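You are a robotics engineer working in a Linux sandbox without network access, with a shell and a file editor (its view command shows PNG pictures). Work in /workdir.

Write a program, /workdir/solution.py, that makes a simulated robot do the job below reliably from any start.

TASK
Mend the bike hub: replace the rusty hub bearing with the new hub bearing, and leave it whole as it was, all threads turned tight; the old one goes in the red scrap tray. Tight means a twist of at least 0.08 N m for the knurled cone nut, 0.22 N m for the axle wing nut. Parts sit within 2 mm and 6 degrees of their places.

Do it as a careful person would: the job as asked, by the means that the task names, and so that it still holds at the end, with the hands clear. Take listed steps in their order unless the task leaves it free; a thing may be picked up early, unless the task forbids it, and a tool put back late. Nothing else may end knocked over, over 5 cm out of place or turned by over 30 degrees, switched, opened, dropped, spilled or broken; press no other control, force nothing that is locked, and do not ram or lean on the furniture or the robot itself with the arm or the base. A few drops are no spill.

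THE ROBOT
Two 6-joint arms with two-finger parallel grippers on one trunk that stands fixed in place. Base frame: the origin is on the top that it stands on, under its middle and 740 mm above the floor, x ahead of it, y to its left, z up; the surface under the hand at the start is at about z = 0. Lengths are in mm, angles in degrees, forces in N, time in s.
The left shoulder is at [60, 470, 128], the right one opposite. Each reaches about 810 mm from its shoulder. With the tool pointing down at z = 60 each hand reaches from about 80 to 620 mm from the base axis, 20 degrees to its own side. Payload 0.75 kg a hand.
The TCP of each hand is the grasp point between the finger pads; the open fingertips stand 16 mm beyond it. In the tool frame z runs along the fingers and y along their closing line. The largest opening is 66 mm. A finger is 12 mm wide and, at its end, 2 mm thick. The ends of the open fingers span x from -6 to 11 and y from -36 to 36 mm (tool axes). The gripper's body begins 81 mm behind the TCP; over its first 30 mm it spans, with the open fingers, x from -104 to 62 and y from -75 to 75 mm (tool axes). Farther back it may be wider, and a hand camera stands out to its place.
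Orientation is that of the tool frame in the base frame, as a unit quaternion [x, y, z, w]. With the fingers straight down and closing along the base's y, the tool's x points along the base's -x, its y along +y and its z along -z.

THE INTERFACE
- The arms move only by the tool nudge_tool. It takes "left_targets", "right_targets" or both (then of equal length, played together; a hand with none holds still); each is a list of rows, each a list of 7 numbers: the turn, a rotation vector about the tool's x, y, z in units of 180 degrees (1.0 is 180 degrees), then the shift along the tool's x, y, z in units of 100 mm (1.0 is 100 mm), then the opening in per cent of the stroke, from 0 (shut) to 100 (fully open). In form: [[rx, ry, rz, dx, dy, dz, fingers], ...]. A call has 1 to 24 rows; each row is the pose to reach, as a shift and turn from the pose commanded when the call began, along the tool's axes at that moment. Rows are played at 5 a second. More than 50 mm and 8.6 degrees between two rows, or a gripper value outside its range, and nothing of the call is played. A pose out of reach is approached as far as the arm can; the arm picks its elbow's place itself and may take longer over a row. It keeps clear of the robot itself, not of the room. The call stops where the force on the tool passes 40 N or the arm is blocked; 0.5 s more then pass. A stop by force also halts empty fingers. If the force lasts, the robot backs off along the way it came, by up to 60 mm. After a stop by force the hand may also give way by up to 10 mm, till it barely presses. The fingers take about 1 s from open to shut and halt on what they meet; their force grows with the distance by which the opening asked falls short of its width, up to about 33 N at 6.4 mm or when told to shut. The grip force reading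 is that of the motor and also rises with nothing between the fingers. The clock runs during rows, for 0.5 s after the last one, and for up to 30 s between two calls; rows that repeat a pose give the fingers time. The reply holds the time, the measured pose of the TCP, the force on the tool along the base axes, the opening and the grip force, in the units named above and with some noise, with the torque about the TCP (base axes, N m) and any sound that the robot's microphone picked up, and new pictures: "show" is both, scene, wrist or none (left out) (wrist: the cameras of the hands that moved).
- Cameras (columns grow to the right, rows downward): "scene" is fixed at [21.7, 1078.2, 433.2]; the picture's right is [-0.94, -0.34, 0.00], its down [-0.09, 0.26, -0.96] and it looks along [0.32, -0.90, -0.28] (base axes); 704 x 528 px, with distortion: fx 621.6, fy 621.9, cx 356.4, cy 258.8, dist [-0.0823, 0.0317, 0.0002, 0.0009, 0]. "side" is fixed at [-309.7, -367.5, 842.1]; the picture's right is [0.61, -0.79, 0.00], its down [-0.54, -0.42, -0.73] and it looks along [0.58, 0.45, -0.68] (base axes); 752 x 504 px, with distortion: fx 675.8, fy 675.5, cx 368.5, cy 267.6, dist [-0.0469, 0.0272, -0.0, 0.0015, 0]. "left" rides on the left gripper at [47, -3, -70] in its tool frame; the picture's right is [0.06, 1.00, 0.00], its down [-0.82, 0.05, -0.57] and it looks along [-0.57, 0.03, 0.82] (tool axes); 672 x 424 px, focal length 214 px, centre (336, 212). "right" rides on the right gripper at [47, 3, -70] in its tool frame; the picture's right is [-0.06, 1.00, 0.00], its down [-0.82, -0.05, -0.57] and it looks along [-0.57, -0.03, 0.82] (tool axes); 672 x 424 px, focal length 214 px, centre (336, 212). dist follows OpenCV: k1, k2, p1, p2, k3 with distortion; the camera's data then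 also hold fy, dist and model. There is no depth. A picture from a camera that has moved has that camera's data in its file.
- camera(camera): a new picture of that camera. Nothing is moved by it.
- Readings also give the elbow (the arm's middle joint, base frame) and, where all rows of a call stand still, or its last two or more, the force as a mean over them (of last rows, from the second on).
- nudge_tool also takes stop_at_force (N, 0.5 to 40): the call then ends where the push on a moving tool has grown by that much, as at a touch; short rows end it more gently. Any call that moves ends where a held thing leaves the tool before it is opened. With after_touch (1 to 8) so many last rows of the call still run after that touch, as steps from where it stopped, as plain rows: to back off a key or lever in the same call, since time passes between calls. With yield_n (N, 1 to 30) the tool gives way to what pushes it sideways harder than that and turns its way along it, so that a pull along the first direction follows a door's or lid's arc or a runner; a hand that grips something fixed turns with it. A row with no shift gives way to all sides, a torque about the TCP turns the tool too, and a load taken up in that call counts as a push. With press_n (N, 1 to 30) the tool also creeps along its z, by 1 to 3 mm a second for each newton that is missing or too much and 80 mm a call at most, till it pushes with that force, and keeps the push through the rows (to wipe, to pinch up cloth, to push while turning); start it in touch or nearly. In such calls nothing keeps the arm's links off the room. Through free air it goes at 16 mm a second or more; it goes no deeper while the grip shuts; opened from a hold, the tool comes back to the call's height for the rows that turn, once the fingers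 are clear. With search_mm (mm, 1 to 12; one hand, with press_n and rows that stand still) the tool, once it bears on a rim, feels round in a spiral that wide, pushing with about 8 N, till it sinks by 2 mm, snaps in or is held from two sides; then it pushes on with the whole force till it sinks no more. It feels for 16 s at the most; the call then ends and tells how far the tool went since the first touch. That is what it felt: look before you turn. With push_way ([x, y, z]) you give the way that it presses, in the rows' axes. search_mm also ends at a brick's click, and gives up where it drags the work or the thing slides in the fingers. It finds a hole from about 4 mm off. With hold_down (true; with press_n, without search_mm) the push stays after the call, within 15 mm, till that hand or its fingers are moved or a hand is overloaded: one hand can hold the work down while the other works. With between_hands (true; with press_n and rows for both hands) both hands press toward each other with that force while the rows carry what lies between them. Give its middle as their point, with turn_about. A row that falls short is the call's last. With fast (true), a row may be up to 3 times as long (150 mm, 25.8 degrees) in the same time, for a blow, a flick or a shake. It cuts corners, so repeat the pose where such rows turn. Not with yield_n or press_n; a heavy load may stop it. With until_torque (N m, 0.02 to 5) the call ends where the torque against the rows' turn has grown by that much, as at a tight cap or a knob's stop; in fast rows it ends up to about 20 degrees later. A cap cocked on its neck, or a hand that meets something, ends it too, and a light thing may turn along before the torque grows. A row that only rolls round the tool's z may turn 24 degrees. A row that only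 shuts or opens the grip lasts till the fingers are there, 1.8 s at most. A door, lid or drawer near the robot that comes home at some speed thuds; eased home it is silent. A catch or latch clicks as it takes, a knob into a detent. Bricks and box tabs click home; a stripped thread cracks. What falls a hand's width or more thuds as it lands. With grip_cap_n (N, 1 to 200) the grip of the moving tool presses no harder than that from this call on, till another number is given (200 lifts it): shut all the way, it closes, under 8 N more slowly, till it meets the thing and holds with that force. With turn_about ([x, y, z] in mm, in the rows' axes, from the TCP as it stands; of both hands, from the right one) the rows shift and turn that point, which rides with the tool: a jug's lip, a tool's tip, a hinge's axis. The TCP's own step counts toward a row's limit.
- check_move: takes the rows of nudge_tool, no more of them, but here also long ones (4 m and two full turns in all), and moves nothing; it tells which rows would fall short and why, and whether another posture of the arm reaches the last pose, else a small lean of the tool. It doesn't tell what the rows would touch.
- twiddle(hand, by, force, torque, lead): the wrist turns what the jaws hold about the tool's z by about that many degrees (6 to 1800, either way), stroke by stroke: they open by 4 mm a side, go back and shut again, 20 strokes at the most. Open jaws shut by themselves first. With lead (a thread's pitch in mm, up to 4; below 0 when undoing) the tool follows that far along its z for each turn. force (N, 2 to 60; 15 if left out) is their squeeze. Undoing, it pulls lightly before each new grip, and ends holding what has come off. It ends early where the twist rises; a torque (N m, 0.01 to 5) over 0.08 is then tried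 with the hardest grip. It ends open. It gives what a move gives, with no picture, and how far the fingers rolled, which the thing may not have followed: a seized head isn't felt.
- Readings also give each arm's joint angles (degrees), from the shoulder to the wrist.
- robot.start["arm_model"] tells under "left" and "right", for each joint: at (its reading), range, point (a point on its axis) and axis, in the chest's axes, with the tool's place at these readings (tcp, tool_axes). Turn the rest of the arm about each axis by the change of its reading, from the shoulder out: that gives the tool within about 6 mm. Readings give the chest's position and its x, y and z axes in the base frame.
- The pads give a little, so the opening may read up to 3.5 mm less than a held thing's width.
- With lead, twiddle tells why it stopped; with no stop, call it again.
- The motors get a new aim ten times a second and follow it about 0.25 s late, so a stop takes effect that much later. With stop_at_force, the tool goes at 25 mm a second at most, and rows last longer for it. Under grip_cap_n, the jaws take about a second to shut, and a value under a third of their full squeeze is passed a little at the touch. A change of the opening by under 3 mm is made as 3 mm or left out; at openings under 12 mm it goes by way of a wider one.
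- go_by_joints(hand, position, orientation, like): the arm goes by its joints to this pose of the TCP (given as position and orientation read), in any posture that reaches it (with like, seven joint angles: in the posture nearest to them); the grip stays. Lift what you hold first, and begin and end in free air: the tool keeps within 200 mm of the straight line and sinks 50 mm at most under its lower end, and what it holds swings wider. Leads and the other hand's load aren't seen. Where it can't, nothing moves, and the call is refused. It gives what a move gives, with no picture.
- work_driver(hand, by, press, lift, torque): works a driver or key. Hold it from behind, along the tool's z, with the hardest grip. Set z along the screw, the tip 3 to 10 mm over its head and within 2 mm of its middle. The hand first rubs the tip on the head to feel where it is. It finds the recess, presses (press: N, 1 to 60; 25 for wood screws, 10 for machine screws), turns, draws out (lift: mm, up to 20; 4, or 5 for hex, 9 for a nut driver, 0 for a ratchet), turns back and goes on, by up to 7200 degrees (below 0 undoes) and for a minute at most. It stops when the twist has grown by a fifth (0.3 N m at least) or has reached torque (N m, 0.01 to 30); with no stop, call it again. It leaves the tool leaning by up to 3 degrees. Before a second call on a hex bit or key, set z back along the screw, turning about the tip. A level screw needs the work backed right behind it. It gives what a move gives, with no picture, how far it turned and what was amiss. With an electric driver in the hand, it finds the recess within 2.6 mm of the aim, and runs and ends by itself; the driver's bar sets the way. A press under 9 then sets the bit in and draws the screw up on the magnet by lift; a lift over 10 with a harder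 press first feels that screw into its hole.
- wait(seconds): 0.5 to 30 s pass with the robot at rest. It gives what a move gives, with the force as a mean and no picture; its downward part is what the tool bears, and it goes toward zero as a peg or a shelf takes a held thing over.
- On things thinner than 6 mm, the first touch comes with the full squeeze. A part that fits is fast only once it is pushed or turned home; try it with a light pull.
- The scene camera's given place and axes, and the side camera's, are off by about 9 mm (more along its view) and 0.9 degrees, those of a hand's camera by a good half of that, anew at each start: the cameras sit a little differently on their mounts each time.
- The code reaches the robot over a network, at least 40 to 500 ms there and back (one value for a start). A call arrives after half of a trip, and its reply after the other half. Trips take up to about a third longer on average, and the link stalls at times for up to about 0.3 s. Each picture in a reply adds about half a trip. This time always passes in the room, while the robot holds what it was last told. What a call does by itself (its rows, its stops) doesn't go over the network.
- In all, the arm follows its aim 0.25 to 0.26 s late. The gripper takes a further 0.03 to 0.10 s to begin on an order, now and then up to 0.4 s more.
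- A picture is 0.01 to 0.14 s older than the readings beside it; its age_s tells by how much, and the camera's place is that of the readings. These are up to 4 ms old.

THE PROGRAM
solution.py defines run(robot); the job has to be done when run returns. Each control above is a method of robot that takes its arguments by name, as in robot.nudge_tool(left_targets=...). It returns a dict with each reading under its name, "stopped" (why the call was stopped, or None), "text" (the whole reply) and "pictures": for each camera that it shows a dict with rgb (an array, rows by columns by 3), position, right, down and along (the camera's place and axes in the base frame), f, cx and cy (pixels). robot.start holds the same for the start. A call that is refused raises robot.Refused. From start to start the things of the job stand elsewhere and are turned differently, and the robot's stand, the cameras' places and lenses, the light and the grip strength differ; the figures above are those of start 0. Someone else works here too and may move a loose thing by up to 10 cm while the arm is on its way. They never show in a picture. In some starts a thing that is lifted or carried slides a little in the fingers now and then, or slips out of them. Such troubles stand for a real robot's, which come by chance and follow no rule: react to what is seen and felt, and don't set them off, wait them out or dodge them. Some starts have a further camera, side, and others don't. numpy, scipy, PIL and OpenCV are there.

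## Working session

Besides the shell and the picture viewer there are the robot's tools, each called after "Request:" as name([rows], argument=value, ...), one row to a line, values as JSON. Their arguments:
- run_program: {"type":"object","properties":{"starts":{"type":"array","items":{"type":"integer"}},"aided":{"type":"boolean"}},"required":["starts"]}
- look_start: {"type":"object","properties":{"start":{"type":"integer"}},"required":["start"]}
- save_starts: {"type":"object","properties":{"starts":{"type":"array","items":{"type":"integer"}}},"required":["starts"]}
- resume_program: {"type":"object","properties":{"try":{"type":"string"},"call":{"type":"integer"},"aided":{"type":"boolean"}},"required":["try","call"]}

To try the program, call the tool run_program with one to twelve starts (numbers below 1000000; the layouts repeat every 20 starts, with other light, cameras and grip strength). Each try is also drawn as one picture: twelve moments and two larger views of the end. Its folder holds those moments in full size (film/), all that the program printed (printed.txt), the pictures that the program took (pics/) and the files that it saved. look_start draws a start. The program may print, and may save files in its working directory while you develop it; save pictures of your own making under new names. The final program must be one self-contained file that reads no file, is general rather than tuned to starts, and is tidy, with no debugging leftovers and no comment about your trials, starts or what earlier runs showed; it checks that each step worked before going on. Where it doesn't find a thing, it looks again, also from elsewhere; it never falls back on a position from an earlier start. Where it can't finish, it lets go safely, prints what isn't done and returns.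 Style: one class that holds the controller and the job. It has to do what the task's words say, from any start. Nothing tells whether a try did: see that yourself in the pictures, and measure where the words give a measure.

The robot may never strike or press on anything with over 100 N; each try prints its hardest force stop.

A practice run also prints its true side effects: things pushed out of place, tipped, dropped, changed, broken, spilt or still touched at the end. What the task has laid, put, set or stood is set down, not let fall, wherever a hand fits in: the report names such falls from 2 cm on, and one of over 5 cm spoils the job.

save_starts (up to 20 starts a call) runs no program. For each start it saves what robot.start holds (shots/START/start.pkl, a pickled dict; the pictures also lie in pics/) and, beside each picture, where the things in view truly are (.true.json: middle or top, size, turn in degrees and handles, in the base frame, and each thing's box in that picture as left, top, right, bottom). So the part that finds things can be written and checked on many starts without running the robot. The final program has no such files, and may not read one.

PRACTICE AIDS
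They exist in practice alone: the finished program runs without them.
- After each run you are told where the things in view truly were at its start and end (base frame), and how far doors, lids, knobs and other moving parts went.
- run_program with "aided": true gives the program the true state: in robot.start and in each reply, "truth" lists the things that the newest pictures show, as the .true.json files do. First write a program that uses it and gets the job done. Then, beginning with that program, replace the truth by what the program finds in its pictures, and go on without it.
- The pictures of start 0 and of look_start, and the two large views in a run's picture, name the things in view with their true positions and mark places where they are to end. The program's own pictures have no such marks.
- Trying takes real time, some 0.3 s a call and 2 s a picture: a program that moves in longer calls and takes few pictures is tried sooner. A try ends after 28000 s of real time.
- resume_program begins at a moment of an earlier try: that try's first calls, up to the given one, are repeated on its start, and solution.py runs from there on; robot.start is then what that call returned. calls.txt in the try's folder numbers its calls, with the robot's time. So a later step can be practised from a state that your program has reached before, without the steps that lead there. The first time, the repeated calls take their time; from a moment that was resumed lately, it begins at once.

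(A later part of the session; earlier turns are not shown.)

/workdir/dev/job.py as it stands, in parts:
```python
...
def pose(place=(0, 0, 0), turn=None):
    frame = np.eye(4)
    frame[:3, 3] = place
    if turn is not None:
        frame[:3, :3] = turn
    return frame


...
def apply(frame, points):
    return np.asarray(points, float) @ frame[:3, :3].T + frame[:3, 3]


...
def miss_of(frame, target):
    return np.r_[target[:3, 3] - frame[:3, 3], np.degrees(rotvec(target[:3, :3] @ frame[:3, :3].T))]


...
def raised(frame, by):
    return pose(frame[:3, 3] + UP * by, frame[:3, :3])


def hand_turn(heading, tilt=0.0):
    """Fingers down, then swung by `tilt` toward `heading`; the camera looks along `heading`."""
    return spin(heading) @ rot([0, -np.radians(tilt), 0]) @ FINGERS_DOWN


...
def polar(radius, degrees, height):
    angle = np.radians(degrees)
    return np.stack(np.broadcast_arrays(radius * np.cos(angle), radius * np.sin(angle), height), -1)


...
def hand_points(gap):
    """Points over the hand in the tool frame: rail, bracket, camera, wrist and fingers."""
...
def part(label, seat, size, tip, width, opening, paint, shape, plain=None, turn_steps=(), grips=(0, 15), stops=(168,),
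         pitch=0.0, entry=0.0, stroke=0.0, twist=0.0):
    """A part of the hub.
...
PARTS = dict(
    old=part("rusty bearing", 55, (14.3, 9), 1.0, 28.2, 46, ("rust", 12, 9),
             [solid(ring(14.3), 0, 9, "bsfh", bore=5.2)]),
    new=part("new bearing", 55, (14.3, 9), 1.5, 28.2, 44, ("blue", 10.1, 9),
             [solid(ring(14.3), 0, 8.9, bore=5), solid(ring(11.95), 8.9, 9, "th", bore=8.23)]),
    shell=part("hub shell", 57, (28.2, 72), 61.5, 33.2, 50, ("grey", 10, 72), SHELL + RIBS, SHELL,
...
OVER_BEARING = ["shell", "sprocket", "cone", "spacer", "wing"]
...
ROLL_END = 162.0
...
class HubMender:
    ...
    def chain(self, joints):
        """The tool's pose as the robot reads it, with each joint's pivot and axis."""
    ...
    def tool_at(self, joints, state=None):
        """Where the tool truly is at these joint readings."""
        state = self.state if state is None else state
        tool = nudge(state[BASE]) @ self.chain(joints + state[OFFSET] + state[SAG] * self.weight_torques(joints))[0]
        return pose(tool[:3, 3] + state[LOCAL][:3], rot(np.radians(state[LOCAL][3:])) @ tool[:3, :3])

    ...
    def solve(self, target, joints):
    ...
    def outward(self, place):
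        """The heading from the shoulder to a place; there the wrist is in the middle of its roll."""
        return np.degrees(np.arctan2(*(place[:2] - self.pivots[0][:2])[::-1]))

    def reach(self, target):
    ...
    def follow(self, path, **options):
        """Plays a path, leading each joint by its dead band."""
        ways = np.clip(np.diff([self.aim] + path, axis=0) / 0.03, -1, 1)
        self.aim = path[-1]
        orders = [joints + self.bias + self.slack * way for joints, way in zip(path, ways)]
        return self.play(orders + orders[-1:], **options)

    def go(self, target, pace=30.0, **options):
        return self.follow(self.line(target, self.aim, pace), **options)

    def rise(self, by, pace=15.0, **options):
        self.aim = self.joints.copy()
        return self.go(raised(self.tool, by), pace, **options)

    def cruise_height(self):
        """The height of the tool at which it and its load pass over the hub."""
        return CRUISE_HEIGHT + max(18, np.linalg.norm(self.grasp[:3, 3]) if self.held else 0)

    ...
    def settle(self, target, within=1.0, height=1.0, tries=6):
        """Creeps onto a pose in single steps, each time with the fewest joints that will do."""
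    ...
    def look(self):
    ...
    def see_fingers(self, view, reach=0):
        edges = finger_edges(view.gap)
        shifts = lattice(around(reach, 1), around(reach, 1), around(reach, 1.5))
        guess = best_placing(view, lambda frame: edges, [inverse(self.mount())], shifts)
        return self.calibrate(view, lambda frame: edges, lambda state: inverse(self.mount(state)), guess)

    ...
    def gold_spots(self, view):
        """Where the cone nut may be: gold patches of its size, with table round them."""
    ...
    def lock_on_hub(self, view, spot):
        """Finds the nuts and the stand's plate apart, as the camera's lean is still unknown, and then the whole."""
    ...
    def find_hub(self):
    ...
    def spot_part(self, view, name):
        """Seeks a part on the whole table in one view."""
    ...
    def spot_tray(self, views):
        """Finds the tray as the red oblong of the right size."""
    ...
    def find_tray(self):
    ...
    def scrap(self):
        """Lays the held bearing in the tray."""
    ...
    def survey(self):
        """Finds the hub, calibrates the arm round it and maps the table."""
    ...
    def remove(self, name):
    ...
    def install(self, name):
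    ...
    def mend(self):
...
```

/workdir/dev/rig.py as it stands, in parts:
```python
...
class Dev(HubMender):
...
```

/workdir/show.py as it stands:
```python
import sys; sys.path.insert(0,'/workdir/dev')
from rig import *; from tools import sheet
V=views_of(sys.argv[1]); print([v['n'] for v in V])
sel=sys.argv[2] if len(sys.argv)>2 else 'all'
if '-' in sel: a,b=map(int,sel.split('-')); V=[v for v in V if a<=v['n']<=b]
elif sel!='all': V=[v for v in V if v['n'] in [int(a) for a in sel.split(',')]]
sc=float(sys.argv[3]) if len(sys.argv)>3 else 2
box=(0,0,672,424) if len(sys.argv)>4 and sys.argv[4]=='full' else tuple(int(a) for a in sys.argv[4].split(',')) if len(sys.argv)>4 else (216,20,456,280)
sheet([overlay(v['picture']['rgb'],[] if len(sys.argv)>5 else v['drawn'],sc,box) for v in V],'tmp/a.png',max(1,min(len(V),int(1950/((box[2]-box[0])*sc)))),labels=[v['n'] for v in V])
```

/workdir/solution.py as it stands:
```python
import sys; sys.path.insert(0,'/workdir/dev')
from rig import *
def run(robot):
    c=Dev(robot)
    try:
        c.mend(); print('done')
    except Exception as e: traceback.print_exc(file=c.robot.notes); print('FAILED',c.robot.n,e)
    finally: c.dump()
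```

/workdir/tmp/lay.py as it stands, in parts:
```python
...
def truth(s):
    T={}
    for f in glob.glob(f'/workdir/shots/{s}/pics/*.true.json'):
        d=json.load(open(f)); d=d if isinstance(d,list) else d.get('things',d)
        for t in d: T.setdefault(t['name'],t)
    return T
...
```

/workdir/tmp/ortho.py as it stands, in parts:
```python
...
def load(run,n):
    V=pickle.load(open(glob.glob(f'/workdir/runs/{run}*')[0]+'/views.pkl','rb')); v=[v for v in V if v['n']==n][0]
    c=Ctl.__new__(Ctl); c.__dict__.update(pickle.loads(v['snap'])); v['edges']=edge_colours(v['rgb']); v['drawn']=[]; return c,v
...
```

```bash
cd /workdir; for r in 015 016 017 018 019; do if grep -q "old\|rusty" runs/${r}_start0/solution.py; then echo == $r; cat runs/${r}_start0/solution.py | cut -c1-240; cut -c1-200 runs/${r}_start0/printed.txt | tail -40; fi; done | head -170
```

```text
== 015
import sys; sys.path.insert(0,'/workdir/dev')
from exp import *
def run(robot):
    c=mixin(Ctl)(robot); upgrade(c)
    try:
        goto(c,hubxy(c),135,-90,settle=True,pace=8)
        c.fingers(0); print('gap',c.gap); c.look(); c.stack.remove('shell')
        lift(c,150); print(c.reply['left_wrist_force'],c.tool[:3,3]); c.look(); tr(c,'shell','rusty')
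        lift(c,200); print(c.reply['left_wrist_force'],c.tool[:3,3]);
        lift(c,260); print(c.reply['left_wrist_force'],c.tool[:3,3]); c.look(); tr(c,'shell','rusty')
        park(c,np.array([150,230.]),78,-90,270); tr(c,'shell')
        goto(c,[150,230],230,-60); tour(c); tr(c,'rusty')
        c.mark('bare')
        for z,b in ((150,60),(110,45)):
            goto(c,hubxy(c)+spin(0)[:2,0]*-b,200,0,20); goto(c,hubxy(c)+spin(0)[:2,0]*-b,z,0,38); v=c.look(); print(c.see_hub(v),c.debug)
        c.mark('tilted')
    finally: c.dump()
resumed at 357 590.8 590.8
  settle False 12 [-0.41 -0.07 -0.03]
gap 33.2
[-7.0, 11.5, -6.2] [253.92  99.4  150.08]
   truth flanged hub shell [260.0, 101.0, 108.0] [54.0, 54.0, 72.0] -90.0 0 [72.0, 144.0]
[0.7, -1.4, -10.3] [253.58  99.63 197.4 ]
[-7.3, 12.9, -10.5] [252.87  99.61 259.33]
   truth flanged hub shell [259.0, 100.0, 217.0] [54.0, 54.0, 72.0] -90.0 2 [180.0, 254.0]
   truth rusty hub bearing [260.0, 100.0, 60.0] [29.0, 29.0, 9.0] -90.0 0 [55.0, 64.0]
  settle True 2 [ 0.17 -0.28 -0.37]
  force [-0.4, 1.2, 8.1]
   truth flanged hub shell [157.0, 226.0, 36.0] [54.0, 54.0, 72.0] -90.0 0 [0.0, 72.0]
True (array([-0.2 ,  0.28,  0.1 , -0.04, -0.  ,  0.02]), np.float64(0.8734177215189873), 158)
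True (array([ 0.45,  0.08, -1.02, -0.06, -0.05, -0.01]), np.float64(0.8581081081081081), 148)
True (array([ 0.01, -0.41, -1.16, -0.11,  0.02,  0.04]), np.float64(0.7814569536423841), 151)
True (array([ 0.22, -0.2 , -0.33, -0.03, -0.01,  0.02]), np.float64(0.8571428571428571), 161)
   truth rusty hub bearing [260.0, 100.0, 60.0] [29.0, 29.0, 9.0] -90.0 0 [55.0, 64.0]
MARK bare 402 t 656.4
True (array([-0.29, -0.17, -0.53, -0.02,  0.08,  0.08]), np.float64(0.825), 160)
True (array([-0.01, -0.1 , -0.16,  0.03,  0.05,  0.02]), np.float64(0.8354430379746836), 158)
MARK tilted 408 t 665.8
== 016
import sys; sys.path.insert(0,'/workdir/dev')
from exp import *
def run(robot):
    c=mixin(Ctl)(robot); upgrade(c)
    try:
        c.fingers(46)
        goto(c,hubxy(c)+[-25,0],95,0,38,pace=10)
        goto(c,hubxy(c)+[-6,0],72,0,38,settle=True,pace=6); v=c.look(); print(c.see_hub(v),c.debug); c.mark('around old')
        c.fingers(0); print('gap',c.gap,c.reply['left_wrist_force']); c.look(); c.stack.remove('old')
        for z in (76,80,86,100,140,200):
            c.aim=c.joints.copy(); c.go(at(c,hubxy(c)+[-6,0],z,0,38),6,free=False); print(z,c.tool[:3,3],c.reply['left_wrist_force'],c.gap)
            if z in (86,140,200): c.look(); tr(c,'rusty')
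        goto(c,hubxy(c)+[-6,0],230,0,38)
        goto(c,[250,-190],200,-70,38); c.look(); goto(c,[250,-190],60,-70,38); c.look()
        goto(c,[250,-190],19,-70,38,pace=5); print(c.tool[:3,3],c.reply['left_wrist_force'],c.joints); c.look(); c.fingers(46); c.look(); tr(c,'rusty')
        goto(c,[250,-170],100,-70,30); c.fingers(66); c.look(); goto(c,[250,-170],230,-60,0)
        tour(c)
        c.mark('empty')
    finally: c.dump()
resumed at 408 665.8 665.8
  settle True 6 [ 0.08  0.02 -0.34]
True (array([ 0.33,  0.29, -0.28, -0.01, -0.  ,  0.05]), np.float64(0.7394366197183099), 142)
MARK around old 418 t 676.9
gap 28.0 [-1.2, 1.6, 5.6]
76 [248.06  98.19  72.3 ] [1.7, 3.7, -15.6] 28.0
80 [248.14  98.43  73.01] [3.8, -0.4, -19.4] 28.0
86 [248.06  98.54  73.64] [7.3, -9.9, -24.4] 28.0
   truth rusty hub bearing [260.0, 100.0, 62.0] [29.0, 29.0, 9.0] -90.0 1 [57.0, 67.0]
100 [248.27  98.41  83.11] [7.1, -16.5, -26.3] 28.0
140 [248.42  98.06 120.56] [6.3, -11.9, -27.2] 28.0
   truth rusty hub bearing [260.0, 100.0, 108.0] [29.0, 29.0, 9.0] -90.0 2 [103.0, 114.0]
200 [246.25  96.92 199.27] [1.4, -1.1, -7.4] 28.0
   truth rusty hub bearing [258.0, 99.0, 187.0] [29.0, 29.0, 9.0] -91.0 2 [182.0, 192.0]
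Traceback (most recent call last):
  File "solution.py", line 14, in run
    goto(c,[250,-190],200,-70,38); c.look(); goto(c,[250,-190],60,-70,38); c.look()
    ~~~~^^^^^^^^^^^^^^^^^^^^^^^^^
  File "/workdir/dev/exp.py", line 14, in goto
    T=at(c,xy,z,h,tilt); c.go(T,pace)
                         ~~~~^^^^^^^^
  File "/workdir/dev/ctl.py", line 153, in go
    raise RuntimeError("out of reach")
RuntimeError: out of reach
== 017
import sys; sys.path.insert(0,'/workdir/dev')
from exp import *
def run(robot):
    c=mixin(Ctl)(robot); upgrade(c)
    try:
        c.fingers(0); c.stack.remove('old')
        for z in (80,90,100,110):
            T=at(c,hubxy(c)+[-6,0],z,0,38); c.go(T,6,free=False); print(z,c.tool[:3,3],np.degrees(rotvec(c.tool[:3,:3]@T[:3,:3].T)),c.reply['left_wrist_force'],c.reply['left_moment'],c.gap)
        c.look(); tr(c,'rusty')
        T=at(c,hubxy(c)+[-6,0],c.tool[2,3],0,38); c.go(T,6,free=False); print(c.tool[:3,3],np.degrees(rotvec(c.tool[:3,:3]@T[:3,:3].T)),c.reply['left_wrist_force'],c.gap)
        c.fingers(46); c.look(); tr(c,'rusty')
    finally: c.dump()
resumed at 418 676.9 676.9
80 [248.39  98.47  72.49] [ 0.08  0.65 -0.13] [4.3, -0.6, -19.0] [-0.33, 0.06, -0.28] 28.0
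90 [248.08  98.36  75.46] [ 0.85  0.87 -0.19] [6.5, -8.6, -26.5] [-0.41, 0.01, -0.3] 28.0
100 [248.2   98.19  83.23] [0.89 0.97 0.12] [7.1, -13.0, -28.8] [-0.43, 0.0, -0.28] 28.0
110 [248.04  98.36  92.76] [ 0.93  0.93 -0.04] [8.4, -14.0, -28.4] [-0.42, 0.03, -0.3] 28.0
   truth rusty hub bearing [260.0, 100.0, 80.0] [29.0, 29.0, 9.0] -90.0 1 [76.0, 85.0]
[247.96  98.6   93.  ] [ 0.29 -0.27 -0.26] [-2.0, -3.5, 7.1] 28.0
   truth rusty hub bearing [260.0, 100.0, 81.0] [29.0, 29.0, 9.0] -90.0 1 [76.0, 85.0]
== 018
import sys; sys.path.insert(0,'/workdir/dev')
from exp import *
def run(robot):
    c=mixin(Ctl)(robot); upgrade(c)
    try:
        c.fingers(0); c.stack.remove('old')
        for z in (130,140,150,160,170,180,190,200):
            T=at(c,hubxy(c)+[-6,0],z,0,38); c.go(T,6,free=False); print(z,c.tool[:3,3],c.reply['left_wrist_force'],c.gap)
        goto(c,hubxy(c)+[-6,0],215,0,38)
        swing(c,at(c,[250,-190],120,-50,38)); c.look(); goto(c,[250,-190],50,-50,38); c.look()
        goto(c,[250,-190],19,-50,38,pace=5); print(c.tool[:3,3],c.reply['left_wrist_force'],c.joints); c.look(); c.fingers(46); c.look(); tr(c,'rusty')
        goto(c,[250,-170],100,-50,30); c.fingers(66); c.look(); swing(c,at(c,hubxy(c),260,-60))
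        tour(c)
        c.mark('empty')
        for h,t,b,z in ((0,0,20,200),(0,38,70,120),(0,38,40,60)):
            goto(c,np.array([203,140.])+[-b,0],z,h,t); c.look()
        c.mark('near new')
    finally: c.dump()
resumed at 418 676.9 676.9
130 [248.15  98.2  111.65] [8.0, -11.9, -27.9] 28.0
140 [248.19  97.96 121.57] [7.2, -12.0, -27.8] 28.0
150 [248.03  97.95 130.67] [8.4, -14.8, -28.6] 28.0
160 [247.99  98.1  140.39] [8.3, -15.1, -27.5] 28.0
170 [247.01  97.71 168.14] [0.7, -0.8, -7.9] 28.0
180 [247.17  98.46 178.6 ] [0.5, -0.4, -8.1] 28.0
190 [247.02  97.9  189.53] [0.6, 0.0, -7.9] 28.0
200 [246.74  97.49 199.95] [0.9, -0.9, -7.8] 28.0
[ 250.61 -191.76   32.53] [-4.1, 24.3, 0.5] [ 78.78  55.68  46.16 -24.31  43.27  41.7 ]
   truth rusty hub bearing [260.0, -194.0, 9.0] [29.0, 29.0, 9.0] -140.0 0 [4.0, 13.0]
True (array([-0.27, -0.37,  0.19, -0.03,  0.03,  0.03]), np.float64(0.9572649572649573), 117)
True (array([ 0.36, -0.32, -0.66,  0.01, -0.01, -0.  ]), np.float64(0.9203539823008849), 113)
True (array([-0.05, -0.66, -0.6 , -0.05, -0.01,  0.02]), np.float64(0.8461538461538461), 117)
True (array([ 0.17, -0.01, -0.14,  0.  ,  0.01, -0.  ]), np.float64(0.9743589743589743), 117)
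MARK empty 450 t 737.4
MARK near new 456 t 746.7
```

```bash
cd /workdir; ls runs/028_start14/film; python3 -c "
import cv2
im=cv2.imread('runs/028_start14/film.png'); print(im.shape)
cv2.imwrite('tmp/a.png',im[im.shape[0]//2:])"; python3 - <<'E'
import pickle
L=pickle.load(open('/workdir/runs/028_start14/log.pkl','rb'))
print(L[-1][2]); print(L[-1][3]['text'])
E
```

```text
00_0s.png
01_17s.png
02_35s.png
03_45s.png
04_61s.png
05_74s.png
06_92s.png
07_104s.png
08_124s.png
09_140s.png
10_169s.png
11_183s.png
(1000, 1280, 3)
{'left_targets': [[np.float64(0.0009377484738662437), np.float64(-0.009182879784783222), np.float64(3.2396600930312414e-05), np.float64(-0.005973339188326605), np.float64(0.004236135796640497), np.float64(-0.21168417232335543), 0.0], [np.float64(0.0009293869319276642), np.float64(-0.009197138859132432), np.float64(-3.110711819065079e-05), np.float64(-0.0040296365400898536), np.float64(0.0051618888846365965), np.float64(-0.2885101546456718), 0.0], [np.float64(0.000923478904492858), np.float64(-0.009208191144523436), np.float64(-9.189734422297938e-05), np.float64(-0.0020455618300736235), np.float64(0.006101328391810057), np.float64(-0.3652944297710235), 0.0], [np.float64(0.000918967276347502), np.float64(-0.009216021123741496), np.float64(-0.00015323196762682086), np.float64(-2.168750479519588e-05), np.float64(0.007032448354560756), np.float64(-0.4420358542948958), 0.0], [np.float64(0.0009158865588631092), np.float64(-0.00922054460514109), np.float64(-0.00021510451217017097), np.float64(0.002040687694249641), np.float64(0.007954935711032363), np.float64(-0.5187329956107649), 0.0], [np.float64(0.0008438919618894155), np.float64(-0.007443674816399301), np.float64(-0.00025848917016816643), np.float64(-0.0009550117015235315), np.float64(0.008395528265868393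), np.float64(-0.5718063751813895), 0.0], [np.float64(0.0008438919618894155), np.float64(-0.007443674816399301), np.float64(-0.00025848917016816643), np.float64(-0.0009550117015235315), np.float64(0.008395528265868393), np.float64(-0.5718063751813895), 0.0]]}
t: 182.4
left_position: [261.4, 98.9, 205.7]
left_orientation: [0.498, 0.867, 0.007, 0.003]
left_wrist_force: [-1.0, 3.2, -1.7]
left_moment: [-0.2, 0.0, -0.05]
left_finger_gap: 0.0
left_gripper_force: 19.7
left_joint angles: [61.9, 12.5, 0.0, 78.1, -0.9, 89.7, 2.1]
left_elbow: [118.0, 361.9, 407.9]
right_position: [300.9, -470.1, 325.1]
right_orientation: [-0.001, 1.0, -0.002, -0.005]
right_wrist_force: [0.2, -0.6, -0.4]
right_moment: [-0.01, -0.01, 0.0]
right_finger_gap: 66.0
right_gripper_force: 0.0
right_joint angles: [0.1, -19.1, 0.0, 90.9, -0.2, 108.9, 0.0]
right_elbow: [17.8, -469.9, 431.0]
left joints allow a turn about the tool's z of: [170.0, -170.0]
chest position: [-0.0, -0.1, 127.8]
chest axes: [[1.0, 0.0, 0.0], [0.0, 1.0, 0.0], [0.0, 0.0, 1.0]]
stopped in row 7 (left hand): the held thing left the tool; the commanded pose is now the measured one
```

View /workdir/tmp/a.png

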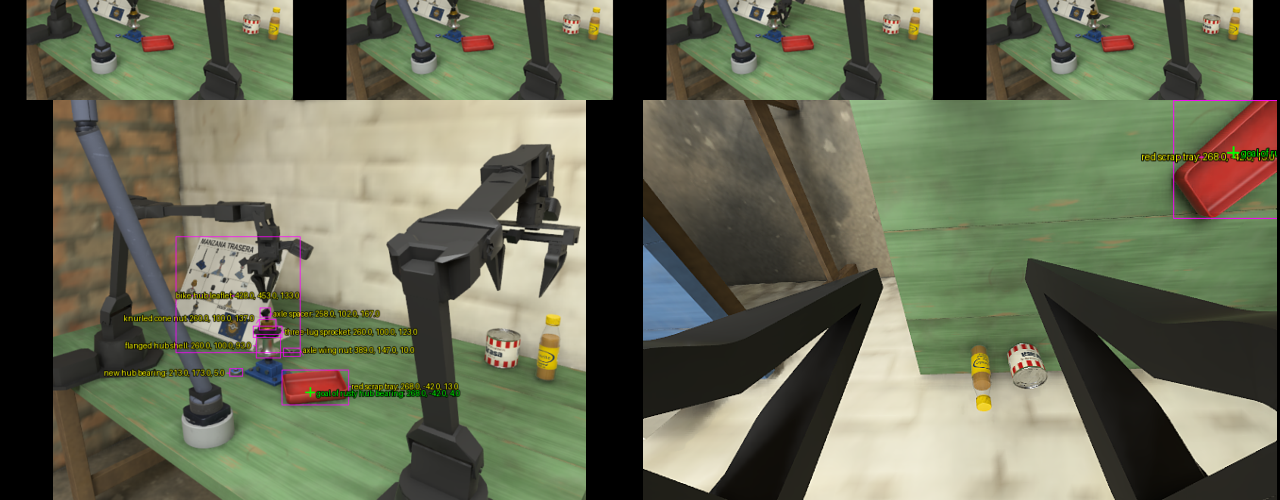

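```bash
cd /workdir; cat > tmp/ed.py <<'E'
class Ed:
    def __init__(s,p='/workdir/dev/job.py'): s.p=p; s.s=open(p).read()
    def rep(s,a,b):
        assert s.s.count(a)==1,(s.s.count(a),a); s.s=s.s.replace(a,b)
    def between(s,a,b,new):
        assert s.s.count(a)==1,(s.s.count(a),a); i=s.s.index(a); j=s.s.index(b,i+len(a)); s.s=s.s[:i]+new+s.s[j:]
    def __enter__(s): return s
    def __exit__(s,t,*a):
        if t is None: open(s.p,'w').write(s.s)
E
cat > rs.sh <<'E'
#!/bin/bash
# usage: rs.sh 028_start0 216
echo /workdir/runs/$1/mark_$2.pkl > /workdir/resume.txt; ls -la $(cat /workdir/resume.txt)
E
chmod +x rs.sh; python3 - <<'E'
import sys; sys.path.insert(0,'/workdir/tmp')
from ed import Ed
with Ed() as e:
    e.rep('old=part("rusty bearing", 55, (14.3, 9), 1.0,','old=part("rusty bearing", 55, (14.3, 9), -5.0,')
    e.rep('''        pad = turn @ (0 if PARTS[name].pitch else 2, 0, 12)
''','''        pad = turn @ (0 if PARTS[name].pitch else 2, 0, 12 + min(PARTS[name].tip, 0) * 0.8)
''')
    e.rep('''            if joints is not None and abs(joints[5]) < ROLL_END + 5 and self.solve(raised(target, max(280 - target[2, 3], 0)), joints) is not None:
                return target, room[index]
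''','''            if joints is None or abs(joints[5]) > ROLL_END + 5 or joints[4] < 28:
                continue
            if self.solve(raised(target, max(280 - target[2, 3], 0)), joints) is not None:
                return target, room[index]
''')
    e.rep('''        name = self.held
        self.go(raised(target, 8), 15)
''','''        name = self.held
        target = raised(target, max((target @ self.grasp)[2, 3] + 2 - apply(target, hand_points(self.gap))[:, 2].min(), 0))
        self.go(raised(target, 8), 15)
''')
    e.rep("        self.settle(target(), 0.8, 0.9)\n","        self.settle(target(), *((0.8, 0.9) if this.pitch else (1.3, 1.2)))\n")
    e.rep('''    def mend(self):
        self.survey()
        for name in OVER_BEARING[::-1] + ["old"]:
            self.remove(name)
        for name in ["new"] + OVER_BEARING:
            self.install(name)
        self.rise(70)
''','''    def mend(self):
        if not hasattr(self, "steps"):
            self.steps = [("survey",)] + [("remove", name) for name in OVER_BEARING[::-1] + ["old"]] + [("install", name) for name in ["new"] + OVER_BEARING]
            if self.resumed:
                self.steps = self.steps[6:]
        while self.steps:
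            getattr(self, self.steps[0][0])(*self.steps[0][1:])
            self.steps.pop(0)
        self.rise(70)
''')
E
./rs.sh 028_start0 216
```

```text
-rw-r--r-- 1 agent agent 100790 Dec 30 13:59 /workdir/runs/028_start0/mark_216.pkl
```

Request:
resume_program(try="028_start0", call=216)

```text
start 0: the program ran to its end; ended at 398 s after 11 calls; force stops 0; side effects: bh rusty is still touched; picture: runs/029_start0/film.png
truly, at the start (base frame, mm): new hub bearing middle [209.0, 139.0, 5.0], turned 115.0 degrees; flanged hub shell middle [260.0, 100.0, 93.0], turned -90.0 degrees; three-lug sprocket middle [260.0, 100.0, 123.0], turned -90.0 degrees; axle spacer middle [260.0, 100.0, 150.0], turned -90.0 degrees; knurled cone nut middle [260.0, 100.0, 137.0], turned -90.0 degrees; axle wing nut middle [260.0, 100.0, 166.0], turned -90.0 degrees; scrap top [255.0, -190.0, 4.0], turned -90.0 degrees; red scrap tray middle [255.0, -190.0, 13.0], turned -90.0 degrees; bike hub leaflet middle [572.0, 400.0, 133.0], turned -104.0 degrees
truly, at the end (base frame, mm): new hub bearing middle [209.0, 139.0, 5.0], turned 115.0 degrees; flanged hub shell middle [83.0, 116.0, 36.0], turned -90.0 degrees; three-lug sprocket middle [211.0, 262.0, 6.0], turned -89.0 degrees; axle spacer middle [179.0, 3.0, 6.0], turned -120.0 degrees; knurled cone nut middle [371.0, 100.0, 8.0], turned -157.0 degrees; axle wing nut middle [322.0, 230.0, 10.0], turned -29.0 degrees; rusty hub bearing middle [325.0, 200.0, 229.0], turned -110.0 degrees; scrap top [255.0, -190.0, 4.0], turned -90.0 degrees; bike hub leaflet middle [572.0, 400.0, 133.0], turned -104.0 degrees; red scrap tray middle [255.0, -190.0, 13.0], turned -90.0 degrees
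resumed at 216 375.2 375.2
FAILED 227 the scrap tray is out of reach
```

```bash
cd /workdir; cat runs/029_start0/notes.txt | cut -c1-200 | head -20; cut -c1-260 runs/029_start0/trace.txt; python3 show.py 029_start0 all 1.2 full
```

```text
[216] MARK remove old 216 t 375.20 wall 0 cpu 1
[216] grip old -30.00 38.00 57.99
[218] match old [249.95 100.66  56.86] -0.00 [-0.64  0.9   1.86 -0.03 -0.01 -0.  ] 0.90 0.88
[218] calibrate [ 1.43 -0.78  1.55 -0.36 -0.33  0.27] 0.79
[220] calibrate [ 0.57 -0.07  0.71 -0.05 -0.16  0.  ] 0.82
[224] lifted 189.75 [0.3, -0.6, -7.9] 28.00
[225] held old [ 7.33 -0.5  13.07] [-0.57 -0.26 -1.53 -0.52 -0.16 -0.  ] 0.83 28.00
[225] held wide [ 5.68 -0.16 15.77] [ 2.16 -1.45 -2.64 -2.09 -1.54 -0.  ] 0.85
[225] calibrate [-0.54  0.36  0.51 -0.    0.08 -0.01] 0.98
[227] tray [ 248. -184.] [144. 104.] 90.00
Traceback (most recent call last):
  File "solution.py", line 6, in run
    c.mend(); print('done')
    ~~~~~~^^
  File "/workdir/dev/job.py", line 1341, in mend
    getattr(self, self.steps[0][0])(*self.steps[0][1:])
    ~~~~~~~~~~~~~~~~~~~~~~~~~~~~~~~^^^^^^^^^^^^^^^^^^^^
  File "/workdir/dev/rig.py", line 47, in remove
    def remove(s,name): s.mark('remove '+name); return HubMender.remove(s,name)
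                                                       ~~~~~~~~~~~~~~~~^^^^^^^^
217 nudge_tool t=380.4 w=3 {'left_targets': 20} p=[246.7, 98.0, 95.1] F=[0.4, -1.9, 5.2] M=[0.22, -0.01, 0.27] gap=46.0,0.1 q=[74.6, 2.4, 0.0, 122.6, -46.3, 34.4, 79.7] []
218 nudge_tool t=381.3 w=4 {'left_targets': 1, 'show': 'wrist'} p=[246.7, 98.1, 94.9] F=[0.2, -2.1, 5.6] M=[0.22, 0.07, 0.21] gap=46.0,0.0 q=[74.6, 2.4, 0.0, 122.6, -46.4, 34.3, 79.7] []
219 nudge_tool t=383.0 w=5 {'left_targets': 4} p=[247.0, 96.4, 67.4] F=[-1.1, -3.0, 5.6] M=[0.19, -0.03, 0.26] gap=46.0,0.1 q=[74.6, 5.9, 0.0, 124.6, -53.2, 30.4, 87.4] []
220 nudge_tool t=383.9 w=6 {'left_targets': 1, 'show': 'wrist'} p=[246.9, 96.5, 67.2] F=[-0.2, -2.1, 4.8] M=[0.24, -0.02, 0.22] gap=46.0,0.1 q=[74.6, 5.9, 0.0, 124.6, -53.2, 30.4, 87.4] []
221 nudge_tool t=385.0 w=7 {'left_targets': 1} p=[246.9, 96.6, 66.5] F=[-1.3, 0.1, 4.0] M=[0.24, -0.05, 0.25] gap=46.0,0.1 q=[74.6, 6.0, 0.0, 124.7, -53.3, 30.4, 87.5] []
222 nudge_tool t=386.3 w=8 {'left_targets': 1} p=[247.7, 95.8, 66.7] F=[-0.7, 1.7, 1.1] M=[-0.19, -0.08, -0.09] gap=28.0,33.0 q=[74.5, 6.0, 0.0, 124.7, -53.9, 30.0, 88.4] []
223 nudge_tool t=391.8 w=15 {'left_targets': 24} p=[249.7, 94.3, 188.1] F=[1.6, -1.1, -8.7] M=[-0.24, -0.1, -0.21] gap=28.0,33.5 q=[74.5, -5.3, 0.0, 112.4, -34.3, 47.1, 63.5] []
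224 nudge_tool t=393.4 w=16 {'left_targets': 4} p=[249.1, 94.5, 203.9] F=[0.3, -0.6, -7.9] M=[-0.24, -0.14, -0.21] gap=28.0,32.9 q=[74.6, -6.1, 0.0, 110.3, -32.8, 49.6, 61.2] []
225 nudge_tool t=394.3 w=18 {'left_targets': 1, 'show': 'wrist'} p=[249.1, 94.4, 204.4] F=[1.1, -1.9, -6.6] M=[-0.23, -0.08, -0.15] gap=28.0,32.8 q=[74.6, -6.2, 0.0, 110.2, -32.8, 49.6, 61.2] []
226 nudge_tool t=396.9 w=21 {'left_targets': 8} p=[324.4, 190.3, 240.0] F=[-8.1, 7.9, -7.8] M=[-0.18, -0.3, -0.03] gap=28.0,32.9 q=[46.0, -0.3, 0.0, 88.4, 1.2, 84.1, 0.7] []
227 nudge_tool t=397.8 w=22 {'left_targets': 1, 'show': 'wrist'} p=[324.2, 190.1, 240.1] F=[-8.0, 7.6, -6.9] M=[-0.18, -0.27, 0.02] gap=28.0,32.9 q=[46.0, -0.2, 0.0, 88.4, 1.3, 84.2, 0.6] []
[218, 220, 225, 227]
```

View /workdir/tmp/a.png

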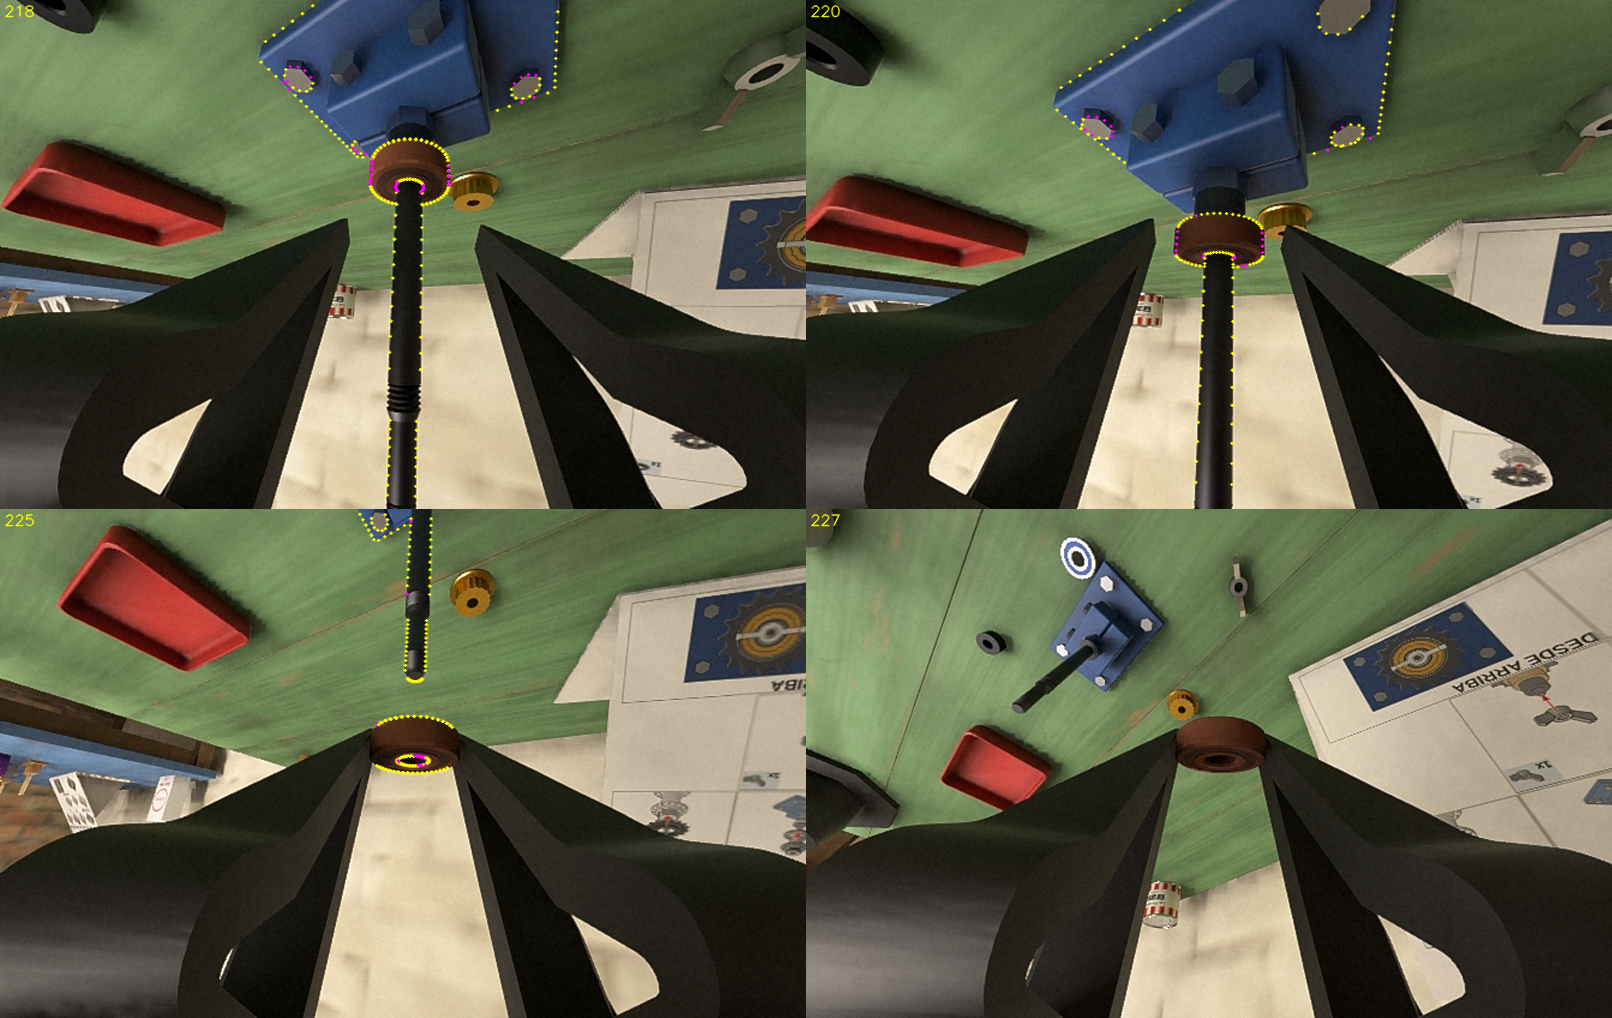

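```bash
cd /workdir; cat > tmp/t3.py <<'E'
import sys; sys.path.insert(0,'/workdir/dev'); sys.path.insert(0,'/workdir/tmp'); sys.path.insert(0,'/workdir')
from rig import *; from lay import truth
os.chdir('/workdir/tmp')
st=pickle.load(open(f'/workdir/shots/0/start.pkl','rb')); c=Dev(SimpleNamespace(start=st,Refused=Exception)); print(c.limits.T, c.pivots)
for t in (0,15,28,38,50,65):
    print(t,[(z,max([r for r in range(300,900,10) if c.reach(pose((60+r*np.cos(-1.2),470+r*np.sin(-1.2),z),hand_turn(np.degrees(-1.2),t))) is not None],default=0),min([r for r in range(100,900,10) if c.reach(pose((60+r*np.cos(-1.2),470+r*np.sin(-1.2),z),hand_turn(np.degrees(-1.2),t))) is not None],default=0)) for z in (20,80,140,215,280,330)])
for s in range(20):
    T=truth(s); d=lambda k:(T[k]['centre'][:2],round(np.hypot(T[k]['centre'][0]-60,T[k]['centre'][1]-470))) if k in T else None
    print(s,d('axle wing nut'),d('red scrap tray'),d('new hub bearing'))
E
python3 tmp/t3.py
```

```text
[[-175. -104.    2. -175. -105. -175.]
 [ 175.   70.  178.  175.  126.  175.]] [[ 60.1 470.1  80. ]
 [ 60.1 470.1 128. ]
 [126.8 390.9 415.8]
 [247.  248.5 488.5]
 [307.  177.3 524.8]
 [306.  178.3 420.1]]
0 [(20, 590, 100), (80, 580, 100), (140, 560, 100), (215, 530, 100), (280, 490, 100), (330, 440, 100)]
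15 [(20, 650, 100), (80, 630, 100), (140, 620, 100), (215, 580, 100), (280, 540, 100), (330, 510, 100)]
28 [(20, 690, 150), (80, 680, 100), (140, 660, 100), (215, 630, 100), (280, 600, 100), (330, 560, 100)]
38 [(20, 720, 540), (80, 710, 100), (140, 700, 100), (215, 670, 100), (280, 640, 100), (330, 610, 100)]
50 [(20, 740, 680), (80, 750, 190), (140, 740, 120), (215, 710, 100), (280, 680, 100), (330, 660, 100)]
65 [(20, 0, 0), (80, 770, 770), (140, 770, 160), (215, 760, 130), (280, 730, 100), (330, 710, 100)]
0 ([260.0, 100.0], 421) ([255.0, -190.0], 688) ([209.0, 139.0], 363)
1 ([160.0, 150.0], 335) None ([220.0, 123.0], 382)
2 ([110.0, 50.0], 423) None ([96.0, -90.0], 561)
3 ([160.0, 100.0], 383) ([155.0, -190.0], 667) ([65.0, 60.0], 410)
4 ([210.0, 150.0], 353) None ([256.0, 60.0], 454)
5 ([260.0, 200.0], 336) None ([176.0, 149.0], 341)
6 ([210.0, 50.0], 446) ([143.0, -97.0], 573) ([333.0, -95.0], 627)
7 ([210.0, 150.0], 353) None ([268.0, 112.0], 414)
8 ([210.0, 150.0], 353) None ([173.0, 15.0], 469)
9 ([160.0, 100.0], 383) ([155.0, -190.0], 667) ([109.0, 130.0], 344)
10 ([260.0, 150.0], 377) None ([368.0, 67.0], 507)
11 ([160.0, 150.0], 335) None ([185.0, 236.0], 265)
12 ([260.0, 100.0], 421) ([255.0, -190.0], 688) ([214.0, 185.0], 324)
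13 ([210.0, 150.0], 353) ([257.0, -42.0], 549) ([195.0, 68.0], 424)
14 ([260.0, 100.0], 421) ([268.0, -42.0], 553) ([213.0, 173.0], 334)
15 ([210.0, 50.0], 446) ([156.0, -177.0], 654) ([140.0, 144.0], 336)
16 ([160.0, 200.0], 288) None ([306.0, 201.0], 365)
17 ([210.0, 200.0], 309) None ([128.0, 24.0], 451)
18 ([260.0, 100.0], 421) ([255.0, -190.0], 688) ([334.0, -13.0], 555)
19 ([260.0, 100.0], 421) ([277.0, -106.0], 616) ([335.0, 85.0], 473)
```

```bash
cd /workdir; python3 - <<'E'
import sys; sys.path.insert(0,'/workdir/tmp')
from ed import Ed
with Ed() as e:
    e.rep('old=part("rusty bearing", 55, (14.3, 9), -5.0,','old=part("rusty bearing", 55, (14.3, 9), -8.0,')
    e.between('    def travel(self','    def settle(','''    def climb(self, joints, height):
        """Joint angles straight up from a posture to a height, or as far toward it as the arm reaches."""
        path, frame = [joints], self.tool_at(joints)
        rise = height - frame[2, 3]
        for by in np.linspace(0, rise, int(rise / 30) + 2)[1:] if rise > 4 else ():
            joints = self.solve(raised(frame, by), path[-1])
            if joints is None:
                break
            path.append(joints)
        return path

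    def travel(self, target, opening=None):
        """Goes up, across and down to a pose."""
        end, high = self.reach(target), self.cruise_height()
        if end is None:
            raise RuntimeError("a pose is out of reach")
        up, down = self.climb(self.joints, high), self.climb(end, high)
        dense = [self.chain(joints)[0] for joints in np.linspace(up[-1], down[-1], 9)]
        steps = np.array([miss_of(*pair) for pair in zip(dense, dense[1:])]) / [36, 36, 36, 7.5, 7.5, 7.5]
        count = int(8 * np.linalg.norm(steps.reshape(-1, 3), axis=1).max()) + 1
        across = [self.climb(joints, high)[-1] for joints in np.linspace(up[-1], down[-1], count + 1)[1:-1]]
        self.aim = self.joints.copy()
        if not self.follow(up[1:] + across + down[::-1], opening=opening):
            raise RuntimeError("the arm was stopped on its way")

    def look_down_on(self, place, side=0.0, height=250.0):
        """A view of a place on the table, from as nearly above it as the arm reaches; else None."""
        heading = self.outward(place) + side
        for tilt, back in ((0, 0), (15, 85), (25, 150), (35, 220)):
            above = pose(polar(-back, heading, height) + [*place, 0], hand_turn(heading, tilt))
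            if self.reach(above) is not None:
                self.travel(above, None if self.held else 66)
                return self.look()
        return None

''')
    e.between('    def find_hub(self','    def spot_part','''    def find_hub(self):
        for place in SURVEY_PLACES:
            view = self.look_down_on(place, height=330)
            if view:
                self.see_fingers(view)
                if any(self.lock_on_hub(view, spot) for spot in self.gold_spots(view)[:4]):
                    return view
        raise RuntimeError("the hub was not found")

''')
    e.rep('SURVEY_PLACES = [(160, 160), (170, 320), (300, 40), (150, -20), (320, 200), (250, -150)]\nSURVEY_HEIGHT = 330.0\n','SURVEY_PLACES = np.array([(160, 160), (170, 320), (300, 40), (150, -20), (320, 200), (250, -150)])\n')
    e.between('        for place, side in [(near, 0)','        raise RuntimeError(f"the {PARTS[name].label} was not found','''        for place, side in [(near, 0), (near, 120), (near, -120)] + [(place, 0) for place in SURVEY_PLACES]:
            view = self.look_down_on(place, side)
            frame, share = self.spot_part(view, name) if view else (None, 0)
            if share > 0.7:
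                self.loose[name] = frame
                return
''')
    e.between('    def find_tray(self','    def scrap(','''    def find_tray(self):
        known = [] if self.tray is None else [self.tray[:2, 3] + offset for offset in ((0, 0), (-20, 90), (60, 0))]
        for place in known + list(SURVEY_PLACES[::-1]):
            view = self.look_down_on(place)
            if view and self.spot_tray([view]):
                return
        raise RuntimeError("the scrap tray was not found")

''')
    e.rep("self.solve(raised(target, max(280 - target[2, 3], 0)), joints)","self.solve(raised(target, 70), joints)")
    e.rep("(0, 15, 28, 38), [name])","(0, 15, 28, 38, 48), [name])")
E
./rs.sh 028_start0 216
```

```text
-rw-r--r-- 1 agent agent 100790 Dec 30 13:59 /workdir/runs/028_start0/mark_216.pkl
```

Request:
resume_program(try="028_start0", call=216)

```text
start 0: the program ran to its end; ended at 509 s after 82 calls; force stops 0; side effects: bh sprocket is still touched; picture: runs/030_start0/film.png
truly, at the start (base frame, mm): new hub bearing middle [209.0, 139.0, 5.0], turned 115.0 degrees; flanged hub shell middle [260.0, 100.0, 93.0], turned -90.0 degrees; three-lug sprocket middle [260.0, 100.0, 123.0], turned -90.0 degrees; axle spacer middle [260.0, 100.0, 150.0], turned -90.0 degrees; knurled cone nut middle [260.0, 100.0, 137.0], turned -90.0 degrees; axle wing nut middle [260.0, 100.0, 166.0], turned -90.0 degrees; scrap top [255.0, -190.0, 4.0], turned -90.0 degrees; red scrap tray middle [255.0, -190.0, 13.0], turned -90.0 degrees; bike hub leaflet middle [572.0, 400.0, 133.0], turned -104.0 degrees
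truly, at the end (base frame, mm): new hub bearing middle [260.0, 100.0, 60.0], turned -123.0 degrees; flanged hub shell middle [260.0, 100.0, 93.0], turned -89.0 degrees; three-lug sprocket middle [261.0, 98.0, 134.0], turned -89.0 degrees; axle spacer middle [179.0, 3.0, 6.0], turned -120.0 degrees; knurled cone nut middle [371.0, 100.0, 8.0], turned -157.0 degrees; axle wing nut middle [322.0, 230.0, 10.0], turned -29.0 degrees; rusty hub bearing middle [254.0, -184.0, 9.0], turned -150.0 degrees; scrap top [255.0, -190.0, 4.0], turned -90.0 degrees; red scrap tray middle [255.0, -190.0, 13.0], turned -90.0 degrees; bike hub leaflet middle [572.0, 400.0, 133.0], turned -104.0 degrees
resumed at 216 375.2 375.2
FAILED 298 the sprocket does not go on
```

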